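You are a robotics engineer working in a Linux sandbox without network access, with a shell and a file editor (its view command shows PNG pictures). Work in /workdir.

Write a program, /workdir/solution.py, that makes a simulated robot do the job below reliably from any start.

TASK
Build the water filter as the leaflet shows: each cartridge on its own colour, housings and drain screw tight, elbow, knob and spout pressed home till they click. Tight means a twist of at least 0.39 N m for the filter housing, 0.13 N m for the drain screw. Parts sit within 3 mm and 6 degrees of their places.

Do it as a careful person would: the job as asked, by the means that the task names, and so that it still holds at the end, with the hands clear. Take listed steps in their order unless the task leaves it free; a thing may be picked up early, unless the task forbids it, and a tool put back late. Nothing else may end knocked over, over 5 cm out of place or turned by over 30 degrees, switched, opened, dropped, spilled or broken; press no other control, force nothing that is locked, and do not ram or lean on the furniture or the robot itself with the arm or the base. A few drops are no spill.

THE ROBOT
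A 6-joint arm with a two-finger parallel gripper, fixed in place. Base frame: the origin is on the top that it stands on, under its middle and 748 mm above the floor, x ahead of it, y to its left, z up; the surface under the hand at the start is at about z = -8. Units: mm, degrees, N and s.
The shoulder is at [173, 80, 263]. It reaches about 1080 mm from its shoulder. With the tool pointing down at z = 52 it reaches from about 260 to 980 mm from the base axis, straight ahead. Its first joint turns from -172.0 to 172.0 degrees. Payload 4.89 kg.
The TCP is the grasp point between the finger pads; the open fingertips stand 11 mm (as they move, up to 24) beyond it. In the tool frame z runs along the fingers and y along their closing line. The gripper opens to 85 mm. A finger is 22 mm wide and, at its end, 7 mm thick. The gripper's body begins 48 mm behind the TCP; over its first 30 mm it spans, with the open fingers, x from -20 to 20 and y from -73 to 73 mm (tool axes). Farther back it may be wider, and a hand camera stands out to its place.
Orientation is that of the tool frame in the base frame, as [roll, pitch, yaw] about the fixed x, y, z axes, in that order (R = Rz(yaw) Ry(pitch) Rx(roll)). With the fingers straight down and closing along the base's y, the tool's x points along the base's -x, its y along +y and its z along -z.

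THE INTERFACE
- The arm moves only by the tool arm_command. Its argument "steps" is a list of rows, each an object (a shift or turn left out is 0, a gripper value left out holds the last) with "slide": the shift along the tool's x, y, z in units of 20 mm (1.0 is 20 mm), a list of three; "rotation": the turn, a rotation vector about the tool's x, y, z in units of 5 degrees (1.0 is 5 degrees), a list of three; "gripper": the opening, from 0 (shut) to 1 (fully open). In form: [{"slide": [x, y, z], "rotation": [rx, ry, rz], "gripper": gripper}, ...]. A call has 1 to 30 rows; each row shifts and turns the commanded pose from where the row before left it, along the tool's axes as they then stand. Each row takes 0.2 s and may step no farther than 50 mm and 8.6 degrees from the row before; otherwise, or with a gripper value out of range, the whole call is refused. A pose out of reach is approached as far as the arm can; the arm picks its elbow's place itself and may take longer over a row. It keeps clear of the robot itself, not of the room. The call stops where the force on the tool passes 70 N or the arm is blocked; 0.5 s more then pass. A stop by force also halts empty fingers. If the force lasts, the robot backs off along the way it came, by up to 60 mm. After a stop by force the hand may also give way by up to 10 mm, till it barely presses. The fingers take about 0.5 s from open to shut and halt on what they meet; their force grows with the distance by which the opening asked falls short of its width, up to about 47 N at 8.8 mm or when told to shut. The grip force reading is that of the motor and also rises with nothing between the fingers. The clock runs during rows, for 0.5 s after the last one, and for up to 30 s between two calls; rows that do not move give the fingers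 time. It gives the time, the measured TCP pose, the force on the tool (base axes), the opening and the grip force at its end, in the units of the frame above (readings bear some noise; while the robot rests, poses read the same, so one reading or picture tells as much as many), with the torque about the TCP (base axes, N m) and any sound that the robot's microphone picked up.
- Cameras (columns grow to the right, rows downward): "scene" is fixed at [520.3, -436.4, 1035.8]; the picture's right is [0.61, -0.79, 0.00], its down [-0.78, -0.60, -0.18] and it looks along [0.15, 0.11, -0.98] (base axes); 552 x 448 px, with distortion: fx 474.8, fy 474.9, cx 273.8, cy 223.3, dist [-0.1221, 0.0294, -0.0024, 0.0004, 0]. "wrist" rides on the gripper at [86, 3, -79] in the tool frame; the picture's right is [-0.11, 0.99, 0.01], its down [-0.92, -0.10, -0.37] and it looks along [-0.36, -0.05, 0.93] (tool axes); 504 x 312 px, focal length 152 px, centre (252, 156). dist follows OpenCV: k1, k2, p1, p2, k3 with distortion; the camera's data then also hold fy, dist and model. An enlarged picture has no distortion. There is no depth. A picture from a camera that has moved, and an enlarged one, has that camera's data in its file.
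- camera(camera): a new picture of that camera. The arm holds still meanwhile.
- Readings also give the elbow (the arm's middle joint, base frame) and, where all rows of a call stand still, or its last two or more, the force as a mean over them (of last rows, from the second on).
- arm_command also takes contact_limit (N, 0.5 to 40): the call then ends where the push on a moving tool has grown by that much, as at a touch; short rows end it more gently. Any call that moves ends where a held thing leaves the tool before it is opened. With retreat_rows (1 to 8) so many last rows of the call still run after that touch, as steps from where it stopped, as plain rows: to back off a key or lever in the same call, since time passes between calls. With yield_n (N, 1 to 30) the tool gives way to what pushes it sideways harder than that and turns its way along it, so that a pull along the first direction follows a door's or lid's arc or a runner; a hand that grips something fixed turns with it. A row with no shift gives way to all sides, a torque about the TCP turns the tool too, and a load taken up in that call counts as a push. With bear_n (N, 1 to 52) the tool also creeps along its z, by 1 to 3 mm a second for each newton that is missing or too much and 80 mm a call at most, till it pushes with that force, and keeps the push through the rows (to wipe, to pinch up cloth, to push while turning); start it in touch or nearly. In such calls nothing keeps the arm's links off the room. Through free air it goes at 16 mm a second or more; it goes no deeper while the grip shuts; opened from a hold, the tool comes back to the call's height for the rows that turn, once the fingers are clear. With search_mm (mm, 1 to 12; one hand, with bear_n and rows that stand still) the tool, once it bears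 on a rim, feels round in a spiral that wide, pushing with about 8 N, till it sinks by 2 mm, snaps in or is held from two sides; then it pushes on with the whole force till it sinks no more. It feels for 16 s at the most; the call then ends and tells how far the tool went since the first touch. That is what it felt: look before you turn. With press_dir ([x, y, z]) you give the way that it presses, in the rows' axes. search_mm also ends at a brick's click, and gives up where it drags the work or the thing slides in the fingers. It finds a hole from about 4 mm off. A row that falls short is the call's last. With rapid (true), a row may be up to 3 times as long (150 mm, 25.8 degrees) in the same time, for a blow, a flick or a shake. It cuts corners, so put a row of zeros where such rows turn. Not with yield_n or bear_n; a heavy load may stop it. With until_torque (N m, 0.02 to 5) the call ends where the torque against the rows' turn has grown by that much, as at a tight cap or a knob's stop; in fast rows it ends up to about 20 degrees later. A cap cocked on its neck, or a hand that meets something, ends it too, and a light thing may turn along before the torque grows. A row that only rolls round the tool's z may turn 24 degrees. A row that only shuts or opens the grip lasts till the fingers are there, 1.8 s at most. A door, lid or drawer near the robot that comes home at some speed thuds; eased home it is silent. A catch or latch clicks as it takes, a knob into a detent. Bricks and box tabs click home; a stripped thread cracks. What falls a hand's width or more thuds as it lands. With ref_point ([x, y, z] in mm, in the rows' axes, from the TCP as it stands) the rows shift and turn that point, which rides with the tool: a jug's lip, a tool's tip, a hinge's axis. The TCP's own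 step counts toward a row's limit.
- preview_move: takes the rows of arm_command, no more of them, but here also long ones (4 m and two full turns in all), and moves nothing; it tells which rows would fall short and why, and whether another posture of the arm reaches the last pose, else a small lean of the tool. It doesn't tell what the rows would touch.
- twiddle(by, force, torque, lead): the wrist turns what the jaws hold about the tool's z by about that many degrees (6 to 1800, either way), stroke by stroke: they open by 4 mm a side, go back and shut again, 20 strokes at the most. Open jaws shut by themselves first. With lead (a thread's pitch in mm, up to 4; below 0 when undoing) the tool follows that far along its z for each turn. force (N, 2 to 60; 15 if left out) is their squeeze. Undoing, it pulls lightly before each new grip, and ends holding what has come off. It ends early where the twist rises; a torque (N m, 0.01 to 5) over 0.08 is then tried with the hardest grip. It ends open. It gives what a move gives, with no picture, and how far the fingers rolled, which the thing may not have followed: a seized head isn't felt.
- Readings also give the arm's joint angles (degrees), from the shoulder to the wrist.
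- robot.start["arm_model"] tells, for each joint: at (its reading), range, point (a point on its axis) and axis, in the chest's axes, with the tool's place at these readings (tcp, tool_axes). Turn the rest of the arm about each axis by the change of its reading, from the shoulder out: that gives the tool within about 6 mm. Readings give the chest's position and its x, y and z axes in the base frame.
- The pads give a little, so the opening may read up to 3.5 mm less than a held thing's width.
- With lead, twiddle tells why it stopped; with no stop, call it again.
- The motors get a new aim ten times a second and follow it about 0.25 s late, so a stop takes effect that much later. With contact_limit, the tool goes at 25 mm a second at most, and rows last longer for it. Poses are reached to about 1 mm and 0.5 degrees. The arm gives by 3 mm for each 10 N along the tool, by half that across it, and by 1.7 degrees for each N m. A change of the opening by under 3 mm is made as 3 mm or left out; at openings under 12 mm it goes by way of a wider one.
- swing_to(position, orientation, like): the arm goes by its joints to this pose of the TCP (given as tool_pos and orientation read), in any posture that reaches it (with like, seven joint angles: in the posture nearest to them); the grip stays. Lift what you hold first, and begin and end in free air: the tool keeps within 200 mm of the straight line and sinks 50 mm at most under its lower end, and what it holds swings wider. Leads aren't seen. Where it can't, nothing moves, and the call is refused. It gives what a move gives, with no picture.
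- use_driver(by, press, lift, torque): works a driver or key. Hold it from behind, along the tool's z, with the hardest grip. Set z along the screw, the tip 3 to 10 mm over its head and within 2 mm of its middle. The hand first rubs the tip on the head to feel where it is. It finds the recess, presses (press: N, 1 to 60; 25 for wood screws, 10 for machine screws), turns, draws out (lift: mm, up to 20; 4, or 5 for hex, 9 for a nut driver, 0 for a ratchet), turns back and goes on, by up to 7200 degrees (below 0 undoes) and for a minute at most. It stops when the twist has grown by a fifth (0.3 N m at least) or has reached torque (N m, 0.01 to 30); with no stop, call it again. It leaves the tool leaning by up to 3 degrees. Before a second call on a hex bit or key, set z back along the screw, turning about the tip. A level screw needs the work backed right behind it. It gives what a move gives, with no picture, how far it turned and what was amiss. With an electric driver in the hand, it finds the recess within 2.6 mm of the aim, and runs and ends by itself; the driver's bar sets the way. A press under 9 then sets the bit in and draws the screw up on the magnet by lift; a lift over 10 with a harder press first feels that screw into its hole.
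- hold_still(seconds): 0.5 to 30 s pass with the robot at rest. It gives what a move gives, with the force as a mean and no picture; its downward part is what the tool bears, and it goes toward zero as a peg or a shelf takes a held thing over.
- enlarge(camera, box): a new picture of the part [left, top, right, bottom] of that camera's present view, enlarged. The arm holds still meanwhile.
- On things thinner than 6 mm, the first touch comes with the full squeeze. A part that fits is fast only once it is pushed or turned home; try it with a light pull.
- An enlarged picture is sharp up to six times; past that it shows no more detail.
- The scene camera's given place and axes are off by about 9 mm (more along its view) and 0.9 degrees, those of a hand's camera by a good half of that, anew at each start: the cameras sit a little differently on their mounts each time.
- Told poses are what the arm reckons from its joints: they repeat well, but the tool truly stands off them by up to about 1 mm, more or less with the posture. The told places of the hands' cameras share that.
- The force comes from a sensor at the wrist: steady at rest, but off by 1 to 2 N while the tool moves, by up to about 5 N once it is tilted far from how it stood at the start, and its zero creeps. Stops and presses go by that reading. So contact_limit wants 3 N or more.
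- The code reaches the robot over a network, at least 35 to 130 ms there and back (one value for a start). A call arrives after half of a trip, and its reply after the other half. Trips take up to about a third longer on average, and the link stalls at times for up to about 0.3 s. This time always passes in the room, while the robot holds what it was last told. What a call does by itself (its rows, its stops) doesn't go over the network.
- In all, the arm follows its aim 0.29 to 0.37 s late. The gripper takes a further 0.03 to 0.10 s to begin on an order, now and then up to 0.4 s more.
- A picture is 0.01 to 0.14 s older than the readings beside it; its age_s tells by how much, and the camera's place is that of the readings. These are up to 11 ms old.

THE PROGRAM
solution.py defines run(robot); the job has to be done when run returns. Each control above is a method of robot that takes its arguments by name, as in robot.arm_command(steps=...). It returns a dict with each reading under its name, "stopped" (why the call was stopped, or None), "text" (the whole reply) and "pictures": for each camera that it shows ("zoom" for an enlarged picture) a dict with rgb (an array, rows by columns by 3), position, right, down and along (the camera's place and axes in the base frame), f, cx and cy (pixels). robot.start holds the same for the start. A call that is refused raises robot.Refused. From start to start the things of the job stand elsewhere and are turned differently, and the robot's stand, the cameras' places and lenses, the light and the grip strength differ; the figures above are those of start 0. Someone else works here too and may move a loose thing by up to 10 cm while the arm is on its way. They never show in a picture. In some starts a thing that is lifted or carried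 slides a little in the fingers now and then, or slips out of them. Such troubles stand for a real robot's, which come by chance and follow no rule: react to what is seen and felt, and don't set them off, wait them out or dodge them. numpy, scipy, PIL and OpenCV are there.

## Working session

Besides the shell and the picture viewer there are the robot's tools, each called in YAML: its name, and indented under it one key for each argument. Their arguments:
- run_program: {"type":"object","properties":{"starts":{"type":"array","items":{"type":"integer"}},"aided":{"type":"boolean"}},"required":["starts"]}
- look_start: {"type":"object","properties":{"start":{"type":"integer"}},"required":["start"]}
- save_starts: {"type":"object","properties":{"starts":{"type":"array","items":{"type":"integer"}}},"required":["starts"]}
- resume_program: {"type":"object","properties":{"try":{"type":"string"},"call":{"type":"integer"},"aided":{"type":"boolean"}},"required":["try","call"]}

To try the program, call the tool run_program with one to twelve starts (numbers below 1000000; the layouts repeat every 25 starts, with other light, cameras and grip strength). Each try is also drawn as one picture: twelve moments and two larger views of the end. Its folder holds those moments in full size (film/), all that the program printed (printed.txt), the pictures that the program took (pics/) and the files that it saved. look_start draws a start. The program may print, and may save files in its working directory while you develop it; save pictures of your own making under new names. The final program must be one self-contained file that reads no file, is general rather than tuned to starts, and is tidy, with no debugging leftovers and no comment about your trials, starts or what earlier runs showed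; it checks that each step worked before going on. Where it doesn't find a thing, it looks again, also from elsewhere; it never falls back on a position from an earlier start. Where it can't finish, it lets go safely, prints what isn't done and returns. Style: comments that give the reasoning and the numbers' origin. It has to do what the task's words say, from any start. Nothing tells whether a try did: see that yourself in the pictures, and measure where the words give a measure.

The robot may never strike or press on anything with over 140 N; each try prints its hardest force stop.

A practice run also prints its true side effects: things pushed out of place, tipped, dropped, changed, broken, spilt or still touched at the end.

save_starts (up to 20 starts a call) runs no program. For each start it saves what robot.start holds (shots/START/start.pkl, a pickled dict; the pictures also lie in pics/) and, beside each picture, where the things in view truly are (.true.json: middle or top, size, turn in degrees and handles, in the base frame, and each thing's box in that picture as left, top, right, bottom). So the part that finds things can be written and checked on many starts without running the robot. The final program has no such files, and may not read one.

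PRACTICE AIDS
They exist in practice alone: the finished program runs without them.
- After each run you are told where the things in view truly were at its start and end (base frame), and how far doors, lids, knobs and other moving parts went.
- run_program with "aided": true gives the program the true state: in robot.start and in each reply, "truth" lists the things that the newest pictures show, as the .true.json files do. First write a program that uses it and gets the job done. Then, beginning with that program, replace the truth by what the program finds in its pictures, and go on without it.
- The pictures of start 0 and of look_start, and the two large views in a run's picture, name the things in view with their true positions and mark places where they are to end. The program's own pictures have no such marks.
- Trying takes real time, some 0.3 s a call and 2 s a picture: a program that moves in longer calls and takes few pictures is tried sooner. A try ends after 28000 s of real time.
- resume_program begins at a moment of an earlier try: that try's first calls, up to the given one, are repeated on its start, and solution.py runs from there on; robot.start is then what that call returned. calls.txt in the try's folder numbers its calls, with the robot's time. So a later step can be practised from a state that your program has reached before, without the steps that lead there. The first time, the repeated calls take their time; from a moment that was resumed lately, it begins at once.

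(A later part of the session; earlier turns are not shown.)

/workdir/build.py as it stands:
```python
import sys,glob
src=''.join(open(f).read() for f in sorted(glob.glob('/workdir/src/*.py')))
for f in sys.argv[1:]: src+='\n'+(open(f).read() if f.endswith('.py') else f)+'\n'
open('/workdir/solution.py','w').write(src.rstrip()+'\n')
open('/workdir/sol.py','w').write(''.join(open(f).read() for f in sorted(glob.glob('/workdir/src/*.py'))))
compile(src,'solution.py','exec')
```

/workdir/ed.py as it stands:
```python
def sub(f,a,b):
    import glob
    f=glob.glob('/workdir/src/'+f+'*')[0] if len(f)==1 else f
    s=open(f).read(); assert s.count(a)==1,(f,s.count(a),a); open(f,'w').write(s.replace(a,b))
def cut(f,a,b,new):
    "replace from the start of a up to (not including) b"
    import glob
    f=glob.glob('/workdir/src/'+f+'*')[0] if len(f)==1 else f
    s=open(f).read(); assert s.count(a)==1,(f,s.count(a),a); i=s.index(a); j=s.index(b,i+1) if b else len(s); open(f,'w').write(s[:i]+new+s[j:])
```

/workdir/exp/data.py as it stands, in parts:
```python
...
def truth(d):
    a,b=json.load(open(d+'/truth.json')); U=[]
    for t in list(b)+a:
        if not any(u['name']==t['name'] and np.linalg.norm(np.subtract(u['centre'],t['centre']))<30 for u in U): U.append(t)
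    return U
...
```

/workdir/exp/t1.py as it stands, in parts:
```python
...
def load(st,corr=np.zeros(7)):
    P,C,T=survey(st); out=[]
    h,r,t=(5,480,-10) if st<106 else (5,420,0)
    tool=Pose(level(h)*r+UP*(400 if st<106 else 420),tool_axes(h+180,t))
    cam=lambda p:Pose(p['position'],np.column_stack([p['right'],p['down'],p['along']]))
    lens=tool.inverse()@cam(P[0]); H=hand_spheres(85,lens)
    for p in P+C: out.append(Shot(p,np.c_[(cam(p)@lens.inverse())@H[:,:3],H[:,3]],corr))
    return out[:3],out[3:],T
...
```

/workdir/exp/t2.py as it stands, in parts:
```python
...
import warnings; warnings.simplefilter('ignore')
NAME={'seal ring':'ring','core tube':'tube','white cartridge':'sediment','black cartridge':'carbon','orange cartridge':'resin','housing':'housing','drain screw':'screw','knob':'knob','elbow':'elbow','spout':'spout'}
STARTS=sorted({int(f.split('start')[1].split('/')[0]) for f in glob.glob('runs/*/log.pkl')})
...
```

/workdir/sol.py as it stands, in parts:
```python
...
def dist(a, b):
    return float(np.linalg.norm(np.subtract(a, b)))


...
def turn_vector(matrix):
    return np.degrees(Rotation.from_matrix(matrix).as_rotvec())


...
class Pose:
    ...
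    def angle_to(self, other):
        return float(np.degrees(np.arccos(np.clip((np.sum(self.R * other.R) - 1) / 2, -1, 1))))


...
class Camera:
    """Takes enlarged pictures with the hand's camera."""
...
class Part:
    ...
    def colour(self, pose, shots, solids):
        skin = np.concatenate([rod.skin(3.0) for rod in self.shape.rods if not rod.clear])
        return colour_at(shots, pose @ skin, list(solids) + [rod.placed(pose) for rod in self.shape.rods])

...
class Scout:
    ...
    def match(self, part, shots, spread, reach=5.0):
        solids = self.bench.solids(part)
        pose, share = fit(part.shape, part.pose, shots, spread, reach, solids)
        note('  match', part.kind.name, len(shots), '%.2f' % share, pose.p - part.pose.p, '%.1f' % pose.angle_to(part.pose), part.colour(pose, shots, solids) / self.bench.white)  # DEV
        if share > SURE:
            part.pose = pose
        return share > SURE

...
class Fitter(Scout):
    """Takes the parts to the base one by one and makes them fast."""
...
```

```bash
cd /workdir && cat src/i_job.py; ls exp runs; cat exp/data.py exp/t7.py exp/t8.py exp/e12.py
```

```text
# --------------------------------------------------------------------------------------------------
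# The job.
# --------------------------------------------------------------------------------------------------

# The leaflet's steps 6 to 8: each fitting, its port, and its heading on the base.
FITTINGS = [(SCREW, 1, 0), (ELBOW, 0, 180), (KNOB, 2, 0), (SPOUT, 3, -90)]
# For each thread its pitch, and the twist to leave it at: well over the 0.39 and 0.13 N m asked.
THREADS = {HOUSING: (2.5, 0.6), SCREW: (1.5, 0.26)}
# How freely a part may have shifted in the jaws: in the plane of the pads, in the tool's axes.
SLIPPED = (4, 0.4, 4, 1, 10, 4)
# How freely it may lie in its seat.
SEATED = (0.8, 0.8, 6, 4, 4, 20)


class Fitter(Scout):
    """Takes the parts to the base one by one and makes them fast."""

    def come_down(self, way):
        """Follow the way to its last pose, slowly enough to stop at a touch."""
        arm, goal = self.arm, way[-1]
        # A long move ends up to 2 mm off; a short one that goes on the same way makes up for it.
        short = goal.shifted(8 * unit(way[-2].p - goal.p))
        if arm.follow(way[:-1] + [short], contact_limit=8):
            arm.unloaded()
            arm.follow([goal], step=3, contact_limit=6)
        if arm.stopped and dist(arm.pose.p, goal.p) > 3:
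            raise Trouble('something is in the way')

    def reach_for(self, part, tool, opening):
        """Bring the hand to a pose at the part, following the part if it is a little off."""
        arm, planner, planned = self.arm, self.planner, part.pose
        way = planner.way_out(tool, opening, Obstacles(self.bench.obstacles()), planner.hover(part, planned))[1]
        self.travel(way[-1])
        if not self.glance(part):
            raise Trouble('it is not where it was')
        motion = part.pose @ planned.inverse()
        if abs(planned.z[2]) > 0.9 and part.kind.period < 360:
            motion = Pose(part.middle - planned @ part.shape.middle)
        if dist(motion @ tool.p, tool.p) > 6:
            raise Trouble('it has shifted')
        part.failed_grasps.append(tool)
        arm.grip(opening)
        arm.unloaded()
        self.come_down([motion @ pose for pose in way[-2::-1]])
        part.failed_grasps.pop()

    def pick(self, part, grasp):
        """Grip the part and lift it clear. Gives its pose in the tool frame."""
        arm = self.arm
        flip = part.pose.inverse() @ grasp.tool @ grasp.hold
        self.reach_for(part, grasp.tool, grasp.opening)
        arm.grip(0)
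        note('  gripped', arm.opening, '%.1f' % grasp.width, arm.force)  # DEV
        if abs(arm.opening - grasp.width) > 3.5:
            part.failed_grasps.append(grasp.tool)
            arm.grip(grasp.opening)
            raise Trouble('the jaws missed it')
        # While the part still rests on something its height is known, so one view places it.
        part.pose, part.seated = part.pose @ flip, False
        lean = 0.7 if part.pose.z[2] > 0.999 else 3
        self.glance(part, (3, 3, 0.4, lean, lean, 8))
        hold = arm.pose.inverse() @ part.pose
        self.held = part
        self.move_with(part, hold, [part.pose.shifted(LIFT * UP)], step=7)
        return hold

    def move_with(self, part, hold, poses, **options):
        """Move the held part through the poses. False if that was stopped."""
        done = self.arm.follow([pose @ hold.inverse() for pose in poses], **options)
        part.pose = self.arm.pose @ hold
        if self.arm.opening < 2:
            raise Trouble('it has slipped out')
        return done

    def hold_now(self, part, hold):
        """The part's pose in the tool frame, after a look at whether it has slid."""
        arm = self.arm
        pose = arm.pose @ hold
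        shots = [self.camera.look(pose @ part.shape.skin, 15)]
        pads = arm.pose @ Pose((tip_length(arm.opening) - GRIP_DEPTH) * UP)
        stayed = fit(part.shape, pose, shots, np.full(6, 0.03), 0.8)[1]
        guesses = [pose] if stayed > SURE else [
            pose.turned(turn(angle * pads.y), pads.p).shifted(-sunk * UP)
            for angle in range(-24, 25, 6) for sunk in (0, 7)]
        slid, share = max((fit(part.shape, guess, shots, SLIPPED, 5.0, frame=pads) for guess in guesses),
                          key=lambda found: found[1])
        note('  in hand %.2f %.2f' % (stayed, share), arm.pose.R.T @ (slid.p - pose.p), turn_vector(arm.pose.R.T @ slid.R @ pose.R.T @ arm.pose.R))  # DEV
        return arm.pose.inverse() @ slid if share > 1.2 * stayed + 0.04 else hold

    def sight_seat(self, part):
        """Measure the base anew from where the hand is, and most closely where the part is to go."""
        bench = self.bench
        assembly = bench.assembly()
        solids = [solid for other in bench.parts if other.pose and not other.seated for solid in other.solids()]
        shot = self.camera.look(bench.base @ assembly.shape.skin, 15, 0.9)
        pose, share = fit(assembly.shape, bench.base, [shot], (9, 9, 0.01, 0.01, 0.01, 5), 5.0, solids)
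        note('  base %.2f' % share, pose.p - bench.base.p, '%.2f' % pose.angle_to(bench.base))  # DEV
        if share < 0.3:
            self.base_lost = True
            raise Trouble('the base is not where it was')
        bench.move_base(pose)
        seat = bench.seat(part, 0)
        guide = Shape(PORT_RODS if part.kind.entry == PORT_TOP else BOSS_RODS, bench.scale)
        if part.kind in CARTRIDGES:
            guide = Shape([Rod(TUBE_TOP - 25, TUBE_TOP, 6.05, bore=3.75, rims=(1,))], bench.scale)
        shot = self.camera.look(seat @ guide.skin, 8, 0.3)
        solids = [solid for solid in bench.solids() if solid.distance(seat @ guide.skin).max() > 2]
        pose, share = fit(guide, seat, [shot], (0.7, 0.7, 0.01, 0.01, 0.01, 0.01), 2.0, solids)
        note('  guide %.2f' % share, pose.p - seat.p)  # DEV
        if share > 0.3:
            bench.move_base(bench.base.shifted(pose.p - seat.p))

    def insert(self, part, hold, goal):
        """Carry the held part over its seat and lower it into it, to the goal pose."""
        arm, bench, kind = self.arm, self.bench, part.kind
        on_base, depth = bench.base.inverse() @ goal, part.scale * (kind.entry - kind.rest)
        self.travel(goal.shifted((depth + LIFT) * UP) @ hold.inverse(), part, hold)
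        for attempt in range(3):
            hold = self.hold_now(part, hold)
            part.pose = arm.pose @ hold
            self.sight_seat(part)
            goal = bench.base @ on_base
            for height in (12, 7, 3):
                arm.unloaded()
                self.move_with(part, hold, [goal.shifted((depth + height) * UP)], contact_limit=8)
                note('  over', part.pose.p - goal.p)  # DEV
            # At 10 mm/s the arm's lag adds only some 10 N to a touch; in between it may go faster.
            arm.unloaded()
            for height, step in [(depth - 5, 2), (9, 5)] * int(depth > 20) + [(-4, 2)]:
                if not self.move_with(part, hold, [goal.shifted(height * UP)], step=step, contact_limit=4):
                    break
            note('  down', part.pose.p - goal.p, arm.force, arm.stopped and arm.stopped[:60])  # DEV
            if kind is not RING and 2.5 < part.pose.p[2] - goal.p[2] < 20:
                arm.bear(8, search_mm=3 + attempt)
                arm.bear(1)
                part.pose = arm.pose @ hold
                note('  searched', part.pose.p - goal.p, arm.force)  # DEV
            if part.pose.p[2] - goal.p[2] < 3:
                return
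            self.move_with(part, hold, [goal.shifted((depth + LIFT) * UP)], step=7)
        raise Trouble("it won't go into its seat")

    def set_down(self, part, hold, goal):
        """Carry the held part to a pose on the table and lower it till it touches."""
        self.travel(goal.shifted(LIFT * UP) @ hold.inverse(), part, hold)
        hold = self.hold_now(part, hold)
        self.arm.unloaded()
        self.move_with(part, hold, [goal.shifted(10 * UP), goal.shifted(-8 * UP)], step=2, contact_limit=4)

    def let_go(self, part, opening):
        """Open the jaws that far and take the hand up and away from the part."""
        arm, planner = self.arm, self.planner
        arm.grip(opening)
        arm.unloaded()
        self.held = None
        height = planner.hover(part, part.pose) if part.pose else CLUTTER
        way = planner.way_out(arm.pose, opening, Obstacles(self.bench.obstacles()), height)[1]
        arm.follow(way[1:] + [FULL_OPENING])

    def transfer(self, part):
        """One move of the part: into its seat if that can be done in one."""
        grasp, goal = self.planner.next_move(part)
        note('  plan az %.0f tilt %.0f -> az %.0f tilt %.0f cost %.0f' % (heading(grasp.tool.y) + 90, np.degrees(np.arcsin(grasp.tool.x[2])), heading((goal @ grasp.hold.inverse()).y) + 90, np.degrees(np.arcsin((goal @ grasp.hold.inverse()).x[2])), grasp.cost), self.bench.seat(part, 0).local(goal.p))  # DEV
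        hold = self.pick(part, grasp)
        if dist(goal.p, self.bench.seat(part, part.kind.rest).p) < 1:
            self.insert(part, hold, goal)
        else:
            self.set_down(part, hold, goal)
        self.let_go(part, self.arm.opening + RELEASE)
        if part.kind is RING and dist(part.pose.p, self.bench.seat(part, RING.rest).p) < 5:
            part.pose = self.bench.seat(part, RING.home)
        self.check(part)

    def check(self, part):
        """See whether the part is in its seat, and the right way round."""
        if not (self.glance(part, SEATED) and self.sits(part)):
            self.find(part)
        part.seated = self.sits(part)

    def sits(self, part):
        kind, seat = part.kind, self.bench.seat(part, part.kind.rest)
        off = seat.local(part.middle) - part.shape.middle
        lean = angle_between(part.pose.z * np.sign(part.pose.z[2]) if kind.two_ended else part.pose.z, UP)
        yaw = heading(seat.R.T @ part.pose.x) if kind.period == 360 else 0
        note('  sits', off, 'lean %.1f yaw %.1f' % (lean, yaw))  # DEV
        if kind is RING:
            return np.hypot(*off[:2]) < 5 and lean < 30
        foot = off if kind.two_ended else seat.local(part.pose.p)
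        return np.hypot(*foot[:2]) < 2.5 and off[2] < 2.5 and lean < 6 and abs(yaw) < 4

    def proud(self, part):
        """How far the part stands above where it is when home."""
        return part.middle[2] - (self.bench.seat(part, part.kind.home) @ part.shape.middle)[2]

    def tamp(self, part):
        """Push a ring that hangs on its boss down, with a fingertip on either side of the boss."""
        arm, bench = self.arm, self.bench
        opening = 2 * BOSS_RADIUS * bench.scale + 2.5
        tips = bench.on_base(part.at, PLATE_TOP + 5)
        poses = self.planner.rolls(tips + tip_length(opening) * UP, opening, Obstacles(bench.obstacles(part)))
        # The jaws close along the ring's slope, so that one finger meets its highest point.
        tool = max(poses, key=lambda pose: abs(pose.y @ unit(part.pose.z * (1, 1, 0))) - pose.angle_to(arm.pose) / 900)
        self.travel(tool.shifted(60 * UP))
        arm.grip(opening)
        self.come_down([tool.shifted(height * UP) for height in (50, 25)])
        arm.unloaded()
        arm.follow([tool.shifted(-2 * UP)], step=3, contact_limit=8)
        note('  tamped', arm.pose.p - tool.p, arm.force)  # DEV
        arm.shift(3 * UP)
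        self.let_go(part, opening + 3)
        part.pose = bench.seat(part, RING.home)

    def screw_down(self, part):
        """Turn the part down its thread stroke by stroke, and tighten it."""
        arm, bench, kind = self.arm, self.bench, part.kind
        pitch, twist = THREADS[kind]
        _, height, width, _ = kind.grips[0]
        width, opening = width * part.scale, width * part.scale + 8
        travel = part.scale * (kind.rest - kind.home)
        lowest = bench.on_base(part.at, kind.home + height - GRIP_DEPTH) + tip_length(width) * UP
        poses = self.planner.rolls(lowest, opening, Obstacles(bench.obstacles(part)))
        stroke = 5 * (len(poses) - 1)
        note('  stroke', stroke)  # DEV
        if stroke < 15:
            raise Trouble('no room to turn it')
        self.reach_for(part, poses[0].shifted(travel * UP), opening)
        # A light grip slips at the thread's end, before the base turns or the thread strips.
        light, start, idle = width - 1.7, arm.aim, arm.torque[2]
        needed, turned = 360 * (kind.rest - kind.home) / pitch, 0.0
        arm.grip(light)
        while turned < 2 * needed:
            first = arm.q[5]
            advance = min(pitch * part.scale * stroke / 360, arm.aim.p[2] - lowest[2])
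            swing = 5 if kind is HOUSING and turned + stroke > 0.7 * needed else 15
            free = arm.follow(arm.screwing(stroke, advance), swing=swing, until_torque=twist / 3)
            turned += arm.q[5] - first
            note('  turned %.0f z %.1f' % (turned, arm.pose.p[2] - lowest[2]), arm.force, arm.torque[2], arm.opening, arm.squeeze, arm.stopped and arm.stopped[:70]) if kind is HOUSING or not free or turned % 360 < stroke else 0  # DEV
            arm.follow([opening] + arm.screwing(first - arm.q[5]), swing=22)
            arm.follow([start.shifted((arm.aim.p[2] - start.p[2]) * UP), light if free else 0])
            if not free:
                part.fast = self.tighten(idle + twist, stroke, 12 * (kind is HOUSING))
                if part.fast:
                    break
                turned += arm.q[5] - first
                arm.follow([opening, start.shifted((arm.aim.p[2] - start.p[2]) * UP), light])
        self.let_go(part, opening)
        part.pose = bench.seat(part, kind.home)

    def tighten(self, twist, room, weight):
        """Turn on in small steps, reading the twist at rest, till it is that high."""
        arm = self.arm
        # Leaning on the part holds the base against the twist; the arm gives 3 mm for 10 N.
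        lean = 0.3 * weight * UP
        arm.shift(-lean)
        for _ in range(min(room, 60) // 2):
            arm.follow(arm.screwing(2))
            note('    twist', arm.q[5], arm.torque[2], arm.force)  # DEV
            if arm.torque[2] > twist:
                arm.rest()
                if arm.torque[2] > 0.9 * twist:
                    return True
        arm.shift(lean)
        return False

    def press_home(self, part):
        """Press the part down till it clicks: the spout by its pipe, the others with the shut fingertips."""
        arm, bench, planner = self.arm, self.bench, self.planner
        seat = bench.seat(part, part.kind.rest)
        if part.kind is SPOUT:
            grasp = next(planner.picks(part, seat, planner.grasps(part, seat, SPOUT.grips[:1])), None)
            if grasp is None:
                raise Trouble('no way to grip it')
            self.reach_for(part, grasp.tool, grasp.opening)
            arm.grip(0)
        else:
            top = seat @ ((2 * part.shape.middle[2] + tip_length(0)) * UP)
            poses = planner.rolls(top, 0, Obstacles(bench.obstacles(part)))
            self.reach_for(part, poses[len(poses) // 2].shifted(5 * UP), 0)
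            arm.shift(-10 * UP, step=2, contact_limit=4)
        # A push fit takes up to 49 N; the last pushes add to the 52 N that bearing gives at most.
        for force in (10, 25, 40, 52, 52, None, None, None):
            arm.bear(force) if force else arm.shift(-1.5 * UP)
            note('  press', force, arm.pose.p, arm.force, arm.heard)  # DEV
            if self.clicked():
                break
        part.fast = self.clicked()
        arm.bear(1)
        self.let_go(part, arm.opening + STRADDLE * (part.kind is SPOUT))
        part.pose = Pose(bench.seat(part, part.kind.home).p, turn(UP * heading(part.pose.x)))

    def clicked(self):
        return 'snap' in self.arm.heard or 'click' in self.arm.heard

    def install(self, part):
        """Get one part home, whatever steps that takes. False if it wouldn't."""
        kind = part.kind
        self.arm.heard = ''
        for _ in range(10):
            try:
                if not part.pose:
                    self.find(part)
                if not part.seated:
                    self.transfer(part)
                    continue
                if kind in THREADS and not part.fast:
                    self.screw_down(part)
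                elif kind.rest == PUSH_FIT[1] and not part.fast:
                    self.press_home(part)
                elif kind is RING and self.proud(part) > 1.5:
                    self.tamp(part)
                else:
                    return self.proud(part) < 3
                self.check(part)
            except Trouble as trouble:
                print(f'{kind.name}: {trouble}')
                if not self.recover(part):
                    break
        return False

    def recover(self, part):
        try:
            self.let_go(part, self.arm.opening + RELEASE)
            self.find(part)
            part.seated = self.sits(part)
        except Trouble as trouble:
            print(f'{part.kind.name}: {trouble}')
            return False
        return True

    def steps(self):
        """The parts in the leaflet's order, each with its place on the base."""
        bench = self.bench
        # The hand mostly comes from the robot's side, so the farthest boss is served first.
        bosses = sorted(BOSSES, key=lambda at: -np.linalg.norm(bench.on_base(at, 0)))
        colours = self.disc_colours(bosses)
        places = [(kind, at, 0) for row in ([RING] * 3, [TUBE] * 3, colours, [HOUSING] * 3)
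                  for kind, at in zip(row, bosses)]
        parts = []
        for kind, at, facing in places + [(kind, PORTS[port], facing) for kind, port, facing in FITTINGS]:
            part = next(part for part in bench.parts if part.kind is kind and part.at is None)
            part.at, part.facing = at, facing
            parts.append(part)
        return parts

    def disc_colours(self, bosses):
        """The cartridge for each boss: the yellowest disc is the orange one, the darker other one the black."""
        logs = [np.log(colour_at(self.close, np.array([self.bench.on_base(at + 13.4 * level(angle), DISC_TOP)
                                                       for angle in range(0, 360, 15)]), self.bench.solids()) + 8)
                for at in bosses]
        note('  discs', np.exp(logs).round().tolist(), [at[0] for at in bosses])  # DEV
        return max(itertools.permutations(CARTRIDGES),
                   key=lambda kinds: sum(TONES[kind.tone](*log) for kind, log in zip(kinds, logs)))


def run(robot):
    fitter = Fitter(robot)
    try:
        fitter.survey()
    except Trouble as trouble:
        print(f'Nothing is done: {trouble}')
        return
    parts = fitter.steps()
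    for number, part in enumerate(parts):
        note('PART', number, part.kind.name, part.at[0])  # DEV
        if not fitter.install(part):
            print('Not done:', ', '.join(part.kind.name for part in parts[number:]))
            break
    fitter.overview(heading(fitter.bench.base.p), 450, 0)
exp:
c1.py
c2.py
c3.py
data.py
e1.py
e10.py
e11.py
e12.py
e2.py
e3.py
e4.py
e5.py
e6.py
e7.py
e8.py
e9.py
lib0.py
lib1.py
m1.py
m2.py
m3.py
m4.py
t1.py
t2.py
t3.py
t4.py
t5.py
t6.py
t7.py
t8.py
t9.py
v0.py

runs:
003_start0
004_start0
005_start0
006_start0
007_start0
008_start0
009_start0
010_start0
011_start0
012_start0
013_start100
013_start101
013_start102
013_start103
013_start104
013_start105
014_start106
014_start107
014_start108
014_start109
014_start110
014_start111
014_start112
014_start113
014_start114
014_start115
014_start117
014_start122
015_start0
016_start200
016_start201
016_start202
016_start203
017_start204
017_start205
017_start206
017_start207
017_start208
017_start209
017_start210
017_start211
017_start214
017_start215
017_start217
017_start222
import json,glob,pickle,os,numpy as np,cv2
from sol import *
def files(d): return sorted(glob.glob(d+'/pics/*_zoom.png'),key=lambda f:int(f.split('/')[-1].split('_')[0]))
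def pic(f):
    p=json.load(open(f[:-4]+'.json')); p['rgb']=cv2.imread(f)[...,::-1].copy(); return p
def truth(d):
    a,b=json.load(open(d+'/truth.json')); U=[]
    for t in list(b)+a:
        if not any(u['name']==t['name'] and np.linalg.norm(np.subtract(u['centre'],t['centre']))<30 for u in U): U.append(t)
    return U
def folder(st): return os.path.dirname(sorted(glob.glob(f'/workdir/runs/*_start{st}/log.pkl'))[-1])
def survey(st,n=9):
    d=folder(st); L=pickle.load(open(d+'/log.pkl','rb')); F=iter(files(d)); lens=Pose(*L['lens']); p,R,s,c=L['cal']; out=[]
    for rows,cols,tp,tR,w in L['log'][:n]:
        out.append(Shot(mosaic([[pic(next(F)) for i in range(cols)] for j in range(rows)]),carried(Pose(tp,tR),hand_spheres(w,lens)),c))
    return out,Pose(p,R),s,truth(d)
import sys,time; sys.path+=['.','exp']
from data import *
import types
np.set_printoptions(precision=0,suppress=True)
def setup(st):
    b=pickle.load(open('tmp/bench%s.pkl'%st,'rb')); start=pickle.load(open('shots/%d/start.pkl'%(st%25),'rb'))
    for p in b.parts: p.kind=[k for k,_ in KIT if k.name==p.kind.name][0]
    f=Fitter(types.SimpleNamespace(start=start)); f.bench=f.planner.bench=b
    f.disc_colours=lambda bosses:[CARTRIDGES[int(at[0]/76)+1] for at in bosses]
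    return f
desc=lambda t:'%.0f/%.0f'%(wrap(heading(t.y)+90-heading(t.p)-180),np.degrees(np.arcsin(t.x[2])))
def one(st):
    f=setup(st); b=f.bench; line='%d:'%st; t0=time.time()
    for part in f.steps():
        line+=' |'+part.kind.name.split()[-1][:4]; t=time.time()
        for k in range(4):
            try: g,goal=f.planner.next_move(part)
            except Trouble as e: line+=' FAIL'; break
            line+=' %s>%s c%.0f'%(desc(g.tool),desc(goal@g.hold.inverse()),g.cost)
            try: f.planner.route(g.tool.shifted(20*UP),goal.shifted((20+part.scale*(part.kind.entry-part.kind.rest))*UP)@g.hold.inverse(),f.planner.body(g.width,g.hold@part.shape.skin),Obstacles(b.obstacles(part)))
            except Trouble: line+=' NOROUTE'
            part.pose=goal; seat=b.seat(part,part.kind.rest)
            if dist(goal.p,seat.p)<1 and (part.kind.period<360 or goal.angle_to(seat)<1): break
            line+=' (port)' if dist(goal.p,seat.p)<1 else ' (table)'
        if time.time()-t>3: line+=' %.0fs'%(time.time()-t)
        part.pose=b.seat(part,part.kind.home); part.seated=True
    return line+' total %.0fs'%(time.time()-t0)
if __name__=='__main__':
    from multiprocessing import Pool
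    from t2 import STARTS
    for l in Pool(2).imap(one,[int(a) for a in sys.argv[1:]] or STARTS): print(l,flush=True)
from t7 import *
np.set_printoptions(precision=1,suppress=True)
def why(f,tool,opening,solids):
    q=f.planner.kinematics.joints(tool)
    if q is None: return (-999,'unreach')
    B=f.planner.body(opening); S=np.r_[carried(tool,B),f.planner.kinematics.bulk(q)[0]+(0,0,0,10)]
    D=np.array([s.distance(S[:,:3])-S[:,3] for s in solids]); i,j=np.unravel_index(D.argmin(),D.shape)
    return round(D.min(),1),type(solids[i]).__name__,str(f.bench.base.local(solids[i].middle)),str(B[j]) if j<len(B) else 'arm'
if __name__=='__main__':
  f=setup(202); b=f.bench; parts=f.steps()
  for p in parts[:14]: p.pose=b.seat(p,p.kind.home)
  p=parts[14]; print('knob',b.base.local(p.middle),b.base.R.T@p.pose.z,b.scale,[round(t.distance(p.pose@p.shape.skin).min(),1) for t in b.tops()])
  for r in sorted([(why(f,g.tool,g.opening,b.obstacles()),desc(g.tool),round(g.width)) for g in f.planner.grasps(p,p.pose,p.kind.grips)],reverse=True)[:8:2]: print(r)
  f=setup(203); b=f.bench; parts=f.steps()
  for p in parts[:13]: p.pose=b.seat(p,p.kind.home)
  p=parts[13]; G=b.seat(p,29.6)@(24.5*b.scale*UP); print('elbow',G,b.scale,[b.base.local(x.pose@(x.half*(0,-1,-1))) for x in b.boards])
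  for tilt in (-40,-30,30,40,50):
    print(tilt,sorted([(why(f,Pose(G-tool_axes(az,tilt)[:,2]*18,tool_axes(az,tilt)),43,b.obstacles(p)),round(wrap(az-heading(b.base.x)))) for az in range(0,360,10)],reverse=True)[:2])
def run(robot):
    import json,pickle,time
    log=[]; old=Camera.tiles
    def tiles(s,low,high,zoom):
        sh=old(s,low,high,zoom); log.append((sh.rgb.shape[0]//312,sh.rgb.shape[1]//504,s.arm.pose.p,s.arm.pose.R,s.arm.opening)); return sh
    Camera.tiles=tiles
    s=Scout(robot)
    try: s.survey()
    finally:
        T=robot.camera(camera='scene'); print(T['time'] if 'time' in T else '',len(log),s.camera.correction.round(2),time.process_time())
        T=T['truth']+robot.camera(camera='wrist')['truth']
        json.dump([robot.start['truth'],T],open('truth.json','w'))
        pickle.dump(dict(log=log,lens=(s.camera.lens.p,s.camera.lens.R),cal=(s.bench.base.p,s.bench.base.R,s.bench.scale,s.camera.correction)),open('log.pkl','wb'))
```

View /workdir/start0/pics/000_scene.png

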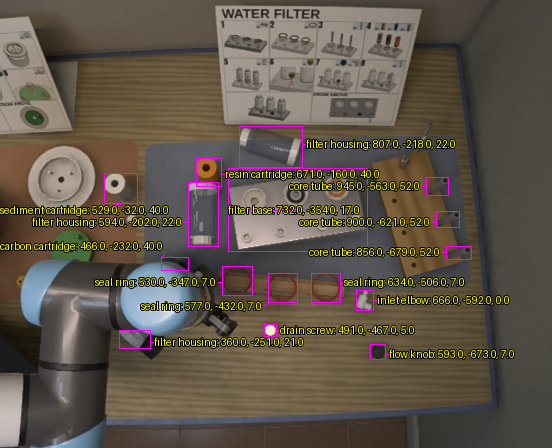

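```bash
cd /workdir && grep -h -i -m3 "snap" runs/*/printed.txt | cut -c1-400 | head -5; grep -n "heard\|sound" exp/*.py | head; cat exp/c3.py; python3 -c "
import json;t=json.load(open('runs/016_start200/truth.json'));print(t[1][0]);print(t[1][1])"; ls runs/016_start200; head -3 runs/016_start200/calls.txt | cut -c1-300
```

```text
  press [ 732.9 -418.4   58.2] az -133.0 F [-2.5  2.7 16.4] T [-0.05, -0.08, 0.04] w 29.2 45.0  {'heard': 'snap'}
  press [ 596.7 -314.6   70.5] az -132.7 F [-10.9   7.9  40.8] T [0.74, -0.06, 0.29] w 34.8 46.7  {'heard': 'snap'}
bear [ 784.9 -462.8  149.6] az 45.8 F [-8.5 -2.6 50. ] T [-0.12, -0.17, 0.17] w 10.0 46.4  {'heard': 'snap'}
bear 25 t=22.4 [ 731.8 -418.7   66.1] az -133.0 F [-6.4  5.1 21. ] T [0.15, 0.18, 0.01] w 29.2 46.7  {'heard': 'snap'}
bear 40 t=59.0 [ 599.4 -317.1   70. ] az -118.1 F [ 0.9  3.3 37.4] T [0.71, -0.05, 0.12] w 34.8 46.8  {'heard': 'snap'}
exp/e11.py:3:    a.heard=''
exp/e11.py:6:        if a.heard: break
exp/e11.py:31:        a.command([{'rotation':[0,0,0.4]}]); print('%.1f %.2f'%(heading(a.pose.x),a.torque[2]),a.heard,end='; '); a.heard=''
exp/e8.py:3:        a.heard=''; a.shift(-UP*2); a.say('  press')
exp/e8.py:4:        if a.heard or a.force[2]>55: break
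exp/e9.py:16:        if a.heard: break
exp/e9.py:17:    a.true('spout'); a.zoom(goal.p,4); a.grip(40); a.unloaded(); a.shift(UP*60); a.say('off'); a.true('spout'); a.true('base'); a.heard=''
exp/e9.py:24:        if a.heard: break
exp/lib0.py:43:        print('move',np.asarray(p),'err',s.p-p,np.degrees(Rot.from_matrix(R.T@s.R).as_rotvec()),'F',s.F,'w',s.w,r['stopped'] or '',r.get('sound') or '')
import json,glob,numpy as np
OURS=('filter','ring','tube','cartridge','screw','knob','elbow','spout')
def things(st):
    T=[]
    for f in glob.glob(f'shots/{st}/pics/*.true.json')+glob.glob(f'shots/{st}/*.true.json'):
        d=json.load(open(f)); d=d if isinstance(d,list) else d.get('things',d)
        for t in d:
            if not any(u['name']==t['name'] and np.linalg.norm(np.subtract(u['centre'],t['centre']))<10 for u in T): T.append(t)
    return T
if __name__=='__main__':
  seen={}
  for st in range(25):
    T=things(st); mine=[t for t in T if any(k in t['name'] for k in OURS) and 'crank' not in t['name']]; oth=[t for t in T if t not in mine]
    for o in oth: seen.setdefault(o['name'],[]).append((o['size'],o['foot_top_z']))
    P=sorted((round(np.linalg.norm(np.subtract(a['centre'],o['centre'])[:2])-max(o['size'][:2])/2),a['name'].split()[-1],o['name'],round(o['foot_top_z'][1])) for a in mine for o in oth)
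    print(st,len(mine),P[:3])
  for k,v in seen.items(): print(k,len(v),v[0])
{'name': 'filter base', 'centre': [732.0, -354.0, 17.0], 'size': [283.0, 141.0, 50.0], 'yaw': -43.0, 'tilt': 0, 'foot_top_z': [-8.0, 42.0]}
{'name': 'seal ring', 'centre': [530.0, -347.0, 7.0], 'size': [61.0, 61.0, 5.0], 'yaw': 141.0, 'tilt': 0, 'foot_top_z': [4.0, 10.0]}
calls.txt
film
film.png
log.pkl
pics
printed.txt
solution.py
truth.json
1 3.3 s arm_command
2 3.4 s enlarge
3 3.4 s enlarge
```

```bash
cd /workdir && cat > exp/dev.py <<'EOF'
import time as _time, traceback as _tb, pickle as _pk, sys as _sys
np.set_printoptions(precision=1, suppress=True, linewidth=200)
_S = dict(t=0.0, truth=[], calls=0)
def note(*a): print('%.0f #%d' % (_S['t'], _S['calls']), *a, flush=True)
class _Robot:
    def __init__(s, r): s.r, s.start, s.Refused = r, r.start, r.Refused
    def __getattr__(s, name):
        def call(**k):
            r = getattr(s.r, name)(**k); _S['calls'] += 1
            _S['t'] = r.get('time', _S['t'])
            if r.get('truth'): _S['truth'] = r['truth'] + _S['truth'][:30]
            if r.get('heard'): note('    HEARD', r['heard'])
            if r.get('stopped') and not any(w in k for w in ('contact_limit', 'until_torque')): note('    STOP', r['stopped'][:150])
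            return r
        return call
_NAMES = {'white cartridge': 'sediment', 'black cartridge': 'carbon', 'orange cartridge': 'resin', 'knob': 'flow knob', 'base': 'filter base'}
def _true(part, pose=None):
    pose = pose or part.pose
    pts = pose @ part.shape.skin; mid = pose @ part.shape.middle
    T = [t for t in _S['truth'] if _NAMES.get(part.kind.name, part.kind.name) in t['name']]
    if not T: return ''
    t = min(T, key=lambda t: round(dist(t['centre'], mid) / 30))
    return 'TRUE%s tilt %s' % (np.array(t['centre']) - mid, t['tilt'])
_run = run
def run(robot):
    log = []; old = Camera.tiles
    def tiles(s, low, high, zoom):
        _S['truth'] = []; first = _S['calls'] + 1
        sh = old(s, low, high, zoom); sh.number = len(log)
        log.append((sh.image.shape[0] // 312, sh.image.shape[1] // 504, s.arm.pose.p, s.arm.pose.R, s.arm.opening)); return sh
    Camera.tiles = tiles
    me = []; init = Fitter.__init__
    def _init(s, r): init(s, r); me.append(s)
    Fitter.__init__ = _init
    states = []
    def spy(name):
        f = getattr(Fitter, name)
        def g(s, *a, **k):
            b = s.bench; P = lambda p: p and (p.p, p.R); B = lambda x: x and (x.pose.p, x.pose.R, x.half)
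            conv = lambda v: ('part', b.parts.index(v)) if v in b.parts else ('pose', P(v)) if isinstance(v, Pose) else ('shots', [x.number for x in v]) if isinstance(v, list) and v and isinstance(v[0], Shot) else ('v', v if isinstance(v, (int, float, tuple, str)) else None)
            states.append(dict(name=name, call=_S['calls'], shot=len(log), args=[conv(v) for v in a], base=P(b.base), scale=b.scale, table=b.table, white=b.white, right_end=b.right_end, rack=B(b.rack), ridge=B(b.ridge), boards=[B(x) for x in b.boards],
                               parts=[(p.kind.name, P(p.pose), p.at, p.facing, p.seated, p.fast) for p in b.parts], tool=P(s.arm.pose), q=s.arm.q, opening=s.arm.opening))
            return f(s, *a, **k)
        setattr(Fitter, name, g)
    for name in ('transfer', 'match', 'hold_now', 'sight_seat', 'find', 'screw_down', 'press_home'): spy(name)
    try: _run(_Robot(robot))
    except Exception: _tb.print_exc(file=_sys.stdout); raise
    finally:
        s = me[0]; note('END cpu %.0f' % _time.process_time())
        _pk.dump(dict(log=log, states=states, lens=(s.camera.lens.p, s.camera.lens.R), cal=(s.bench.base.p, s.bench.base.R, s.bench.scale, s.camera.correction)), open('log.pkl', 'wb'))
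EOF
python3 - <<'EOF'
from ed import *
sub('h',"part.colour(pose, shots, solids) / self.bench.white)  # DEV","part.colour(pose, shots, solids) / self.bench.white, _true(part, pose))  # DEV")
sub('i',"turn_vector(arm.pose.R.T @ slid.R @ pose.R.T @ arm.pose.R))  # DEV","turn_vector(arm.pose.R.T @ slid.R @ pose.R.T @ arm.pose.R), _true(part, pose))  # DEV")
sub('i',"'%.2f' % pose.angle_to(bench.base))  # DEV","'%.2f' % pose.angle_to(bench.base), pose.p)  # DEV")
EOF
python3 build.py exp/dev.py
```

```text
(no output)
```

run_program:
  starts: [0,201]
  aided: true

```text
start 0: the program ran to its end; ended at 1145 s after 691 calls; force stops 0; side effects: none; picture: runs/018_start0/film.png
truly, at the start (base frame, mm): filter base middle [732.0, -354.0, 17.0], turned -43.0 degrees; seal ring middle [530.0, -347.0, 7.0], turned 141.0 degrees; core tube middle [856.0, -679.0, 52.0], turned -34.0 degrees; sediment cartridge middle [529.0, -32.0, 40.0], turned -97.0 degrees; seal ring middle [577.0, -432.0, 7.0], turned 115.0 degrees; core tube middle [900.0, -621.0, 52.0], turned 95.0 degrees; carbon cartridge middle [466.0, -232.0, 40.0], turned 50.0 degrees; seal ring middle [634.0, -506.0, 7.0], turned 124.0 degrees; core tube middle [945.0, -563.0, 52.0], turned -8.0 degrees; resin cartridge middle [671.0, -160.0, 40.0], turned -80.0 degrees; filter housing middle [594.0, -202.0, 22.0], turned -141.0 degrees; filter housing middle [360.0, -251.0, 21.0], turned -91.0 degrees; filter housing middle [807.0, -218.0, 22.0], turned 110.0 degrees; inlet elbow middle [666.0, -592.0, 0.0], turned 105.0 degrees; drain screw middle [491.0, -467.0, 5.0], turned -41.0 degrees; flow knob middle [593.0, -673.0, 7.0], turned 101.0 degrees
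truly, at the end (base frame, mm): filter base middle [734.0, -355.0, 17.0], turned -43.0 degrees; seal ring middle [688.0, -274.0, 26.0], turned 169.0 degrees; sediment cartridge middle [689.0, -274.0, 84.0], turned -109.0 degrees; seal ring middle [817.0, -396.0, 26.0], turned 130.0 degrees; carbon cartridge middle [753.0, -335.0, 84.0], turned 70.0 degrees; seal ring middle [753.0, -335.0, 26.0], turned 151.0 degrees; resin cartridge middle [817.0, -396.0, 84.0], turned -79.0 degrees; filter housing middle [818.0, -396.0, 93.0], turned -104.0 degrees; filter housing middle [753.0, -335.0, 93.0], turned -103.0 degrees; filter housing middle [688.0, -274.0, 93.0], turned -105.0 degrees; inlet elbow middle [611.0, -303.0, 44.0], turned -43.0 degrees; drain screw middle [670.0, -358.0, 38.0], turned 21.0 degrees; flow knob middle [734.0, -419.0, 40.0], turned -134.0 degrees; filter spout middle [770.0, -487.0, 99.0], turned -44.0 degrees; pinion gear middle [356.0, -140.0, 1.0], turned -96.0 degrees; hub cap middle [491.0, -79.0, -1.0], turned 119.0 degrees
  press 52 [ 733.5 -419.5   79.4] [-0.5  0.7 48.7] snap
1037 #620   match knob 1 0.72 [ 0.5  0.2 -0.4] 0.7 [0.1 0.1 0.1] TRUE[-0.6 -0.1  0.4] tilt 0
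1037 #620   sits [ 0.1  0.5 -2.7] lean 0.4 yaw 0.0
1037 #620   sits [ 0.1  0.5 -2.7] lean 0.4 yaw 0.0
1037 #620 PART 15 spout 100.0
1037 #620   plan az 188 tilt -40 -> az 135 tilt -44 cost 8 [-0.   0.  34.7]
1056 #623   match spout 1 0.82 [ 0.9 -0.7  0. ] 0.1 [0.3 0.3 0.3] 
1063 #627   gripped 10.0 10.0 [2.  0.7 1.4]
1063 #629   match spout 1 0.59 [-4.4 -0.4  1.5] 2.8 [0.3 0.3 0.3] 
1069 #633   in hand 0.46 0.61 [-2.7 -0.6  3.8] [-0.  -2.7 -0.4] 
1069 #634   base 0.58 [ 1.  -0.2  0. ] 0.21 [ 734.7 -355.    -8.3]
1069 #635   guide 0.90 [ 0.4 -0.2  0. ]
1071 #636   over [-0.2 -0.4 21.7]
1072 #637   over [-0.2 -0.7 18. ]
1073 #638   over [-0.   1.  12.4]
1075 #639   down [ 0.6 -0.3 -0.5] [0.  1.1 2.5] stopped in row 9: the force on the tool changed by as much a
1079 #642   match spout 1 0.62 [-1.8  1.5  2.5] 2.9 [0.4 0.4 0.3] 
1079 #642   sits [-23.   24.    1.2] lean 1.9 yaw 86.3
1084 #646   match spout 2 0.72 [ 0.3 -0.6 -2.2] 3.6 [0.4 0.4 0.4] 
1084 #646   sits [-24.6  26.1  -1.5] lean 3.1 yaw 89.7
1084 #646   plan az 136 tilt -10 -> az 47 tilt -13 cost 2 [ 0.   0.  34.7]
1088 #648   match spout 1 0.77 [-0.4  0.1  0. ] 0.7 [0.4 0.4 0.4] 
1095 #652   gripped 10.0 10.0 [0.  0.2 0.4]
1095 #653   match spout 1 0.66 [ 0.7 -0.1 -0.1] 2.0 [0.4 0.4 0.3] 
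1102 #657   in hand 0.67 0.70 [0.2 0.3 1.1] [-0.3 -0.1 -0.3] 
1102 #658   base 0.45 [-1.   0.3  0. ] 0.34 [ 734.1 -354.9   -8.3]
1102 #659   guide 0.78 [-0.1 -0.2  0. ]
1104 #660   over [-0.9 -0.3 22.5]
1105 #661   over [ 1.1  1.3 17. ]
1106 #662   over [-0.5 -0.4 12.5]
1108 #663   down [-0.7 -0.4 -0.6] [0.6 0.9 1.9] stopped in row 9: the force on the tool changed by as much a
1112 #666   match spout 1 0.73 [ 0.1 -0.6 -2.5] 1.0 [0.4 0.4 0.4] 
1112 #666   sits [ 0.9 -0.  -3. ] lean 0.5 yaw 0.8
1112 #666   sits [ 0.9 -0.  -3. ] lean 0.5 yaw 0.8
1120 #669   match spout 1 0.72 [-2.3 -2.3 -0. ] 0.0 [0.4 0.4 0.4] 
1129 #674   press 10 [ 787.7 -469.5  157.8] [-0.1  1.5  9.7] 
1131 #675   press 25 [ 788.7 -469.8  157.3] [-1.   1.3 25.1] 
1132 #676   press 40 [ 789.1 -470.   157. ] [ 0.1  1.1 39.2] 
1134 #677     HEARD snap
1134 #677   press 52 [ 790.5 -465.3  155.8] [ 4.4  1.3 50.6] snap
1140 #681   match spout 1 0.79 [-0.4 -0.5 -1.4] 1.4 [0.4 0.4 0.4] 
1140 #681   sits [ 0.4 -0.2 -3.6] lean 0.2 yaw -0.6
1140 #681   sits [ 0.4 -0.2 -3.6] lean 0.2 yaw -0.6
1144 #691 END cpu 65

start 201: the program ran to its end; ended at 866 s after 599 calls; force stops 0; side effects: none; picture: runs/018_start201/film.png
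truly, at the start (base frame, mm): filter base middle [727.0, -232.0, 25.0], turned -44.0 degrees; seal ring middle [535.0, -253.0, 15.0], turned 120.0 degrees; core tube middle [828.0, -532.0, 61.0], turned -65.0 degrees; sediment cartridge middle [451.0, 22.0, 49.0], turned 61.0 degrees; seal ring middle [598.0, -320.0, 15.0], turned 107.0 degrees; core tube middle [877.0, -476.0, 61.0], turned -152.0 degrees; carbon cartridge middle [542.0, 61.0, 49.0], turned -47.0 degrees; seal ring middle [665.0, -385.0, 15.0], turned -46.0 degrees; core tube middle [927.0, -420.0, 61.0], turned 54.0 degrees; resin cartridge middle [616.0, 18.0, 49.0], turned 133.0 degrees; filter housing middle [352.0, -96.0, 30.0], turned -23.0 degrees; filter housing middle [400.0, -209.0, 30.0], turned -136.0 degrees; filter housing middle [505.0, -107.0, 30.0], turned 121.0 degrees; inlet elbow middle [722.0, -549.0, 8.0], turned 25.0 degrees; drain screw middle [590.0, -468.0, 13.0], turned 108.0 degrees; flow knob middle [521.0, -503.0, 15.0], turned -67.0 degrees
truly, at the end (base frame, mm): filter base middle [665.0, -165.0, 25.0], turned -55.0 degrees; seal ring middle [740.0, -223.0, 34.0], turned 125.0 degrees; sediment cartridge middle [636.0, -74.0, 94.0], turned 76.0 degrees; carbon cartridge middle [688.0, -149.0, 94.0], turned -3.0 degrees; seal ring middle [688.0, -149.0, 34.0], turned -41.0 degrees; resin cartridge middle [741.0, -223.0, 94.0], turned 165.0 degrees; filter housing middle [636.0, -74.0, 103.0], turned -124.0 degrees; filter housing middle [688.0, -149.0, 103.0], turned -49.0 degrees; filter housing middle [740.0, -223.0, 103.0], turned -18.0 degrees; inlet elbow middle [722.0, -549.0, 8.0], turned 25.0 degrees; drain screw middle [590.0, -468.0, 13.0], turned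 108.0 degrees; flow knob middle [521.0, -503.0, 15.0], turned -67.0 degrees; filter spout middle [975.0, -333.0, 81.0], turned 94.0 degrees; pinion gear middle [323.0, -43.0, 9.0], turned -45.0 degrees
 #407   sits [ 1.2  2.9 -8.8] lean 0.4 yaw 0.0
683 #407   plan az 159 tilt 0 -> az 150 tilt 0 cost 1 [ 0.  0. 45.]
690 #409   match housing 1 0.52 [-0.4  0.9 -0. ] 2.2 [0.6 0.6 0.6] TRUE[ 0.6 -0.3  0.9] tilt 0
695 #413   gripped 40.1 39.8 [-3.  -3.   2.5]
695 #414   match housing 1 0.50 [-0.4  1.  -0.2] 0.6 [0.4 0.4 0.4] TRUE[-0.4 -0.7  1.1] tilt 0
701 #417   in hand 0.16 0.38 [ 56.6   1.4 -14.6] [-0.4 25.9  1.4] TRUE[-22.7  12.    4.8] tilt 24
701 #419   base 0.19 [-0.1 -0.2  0. ] 0.64 [ 726.5 -233.1   -0.1]
housing: the base is not where it was
702 #420     HEARD thud
708 #426   match housing 2 0.16 [-3.7 -3.3  2.7] 3.1 [0.5 0.5 0.5] TRUE[ -41.6   34.1 -141.5] tilt 0
721 #435   match housing 2 0.37 [-3.5  3.1 -1.2] 2.1 [0.6 0.6 0.6] TRUE[-2.2  2.3  6.4] tilt 0
726 #439   match housing 2 0.25 [1.7 3.2 3. ] 1.1 [0.4 0.4 0.4] TRUE[-4.8  0.6 34.2] tilt 0
733 #444   match housing 2 0.16 [-1.4  3.8 -0. ] 2.8 [0.4 0.4 0.4] TRUE[-31.   19.3   5.3] tilt 0
763 #489   match housing 2 0.42 [-1.4  0.4  4.3] 0.4 [0.4 0.4 0.4] TRUE[0.7 0.1 0.7] tilt 0
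768 #494   match housing 2 0.44 [-1.3 -2.4  4. ] 0.1 [0.4 0.4 0.4] TRUE[0.5 0.6 1. ] tilt 0
768 #494   sits [  7.5 -26.5  -9. ] lean 0.3 yaw 0.0
768 #494   plan az 156 tilt 0 -> az 150 tilt -0 cost 1 [ 0.  0. 45.]
775 #496   match housing 1 0.47 [ 0.   0.5 -0. ] 3.3 [0.5 0.5 0.5] TRUE[0.5 0.3 1.1] tilt 0
781 #500   gripped 40.5 39.8 [0.3 0.2 1. ]
781 #501   match housing 1 0.45 [ 0.2  0.2 -0.2] 0.3 [0.4 0.3 0.4] TRUE[-0.1  0.2  1.2] tilt 0
785 #504   in hand 0.38 0.44 [4.6 0.6 0.1] [-0.2  2.   0. ] TRUE[-0.6  0.1  1.4] tilt 1
785 #505   base 0.14 [ 0.6  2.2 -0. ] 0.65 [ 727.2 -230.7   -0.1]
housing: the base is not where it was
787 #506     HEARD thud
794 #511   match housing 2 0.24 [-2.2  0.5 -3.7] 2.3 [0.4 0.4 0.5] TRUE[   4.    -0.8 -124.9] tilt 0
807 #524   match housing 2 0.13 [-3.6  1.   2. ] 1.5 [0.4 0.4 0.4] TRUE[-0.2 40.7 71. ] tilt 0
813 #528   match housing 2 0.13 [-0.   2.9  2.4] 1.8 [0.5 0.6 0.5] TRUE[-17.6  34.9   2.8] tilt 0
818 #534   match housing 2 0.16 [-0.6  0.1 -1.8] 4.3 [0.5 0.5 0.5] TRUE[ 9.7 25.5 69.2] tilt 0
850 #578   match housing 2 0.26 [0.4 1.7 2.9] 1.7 [0.4 0.4 0.4] TRUE[-2.2 -1.6 34.1] tilt 0
858 #584   match housing 2 0.14 [ 1.5  2.5 -1.2] 2.4 [0.7 0.6 0.6] TRUE[ 238.1 -260.8   71.7] tilt 0
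862 #589   match housing 2 0.12 [0.6 1.  1.3] 1.1 [0.7 0.7 0.6] TRUE[ 250.1 -253.2   35.7] tilt 0
housing: it is nowhere to be seen
Not done: housing, drain screw, elbow, knob, spout
866 #599 END cpu 80
```

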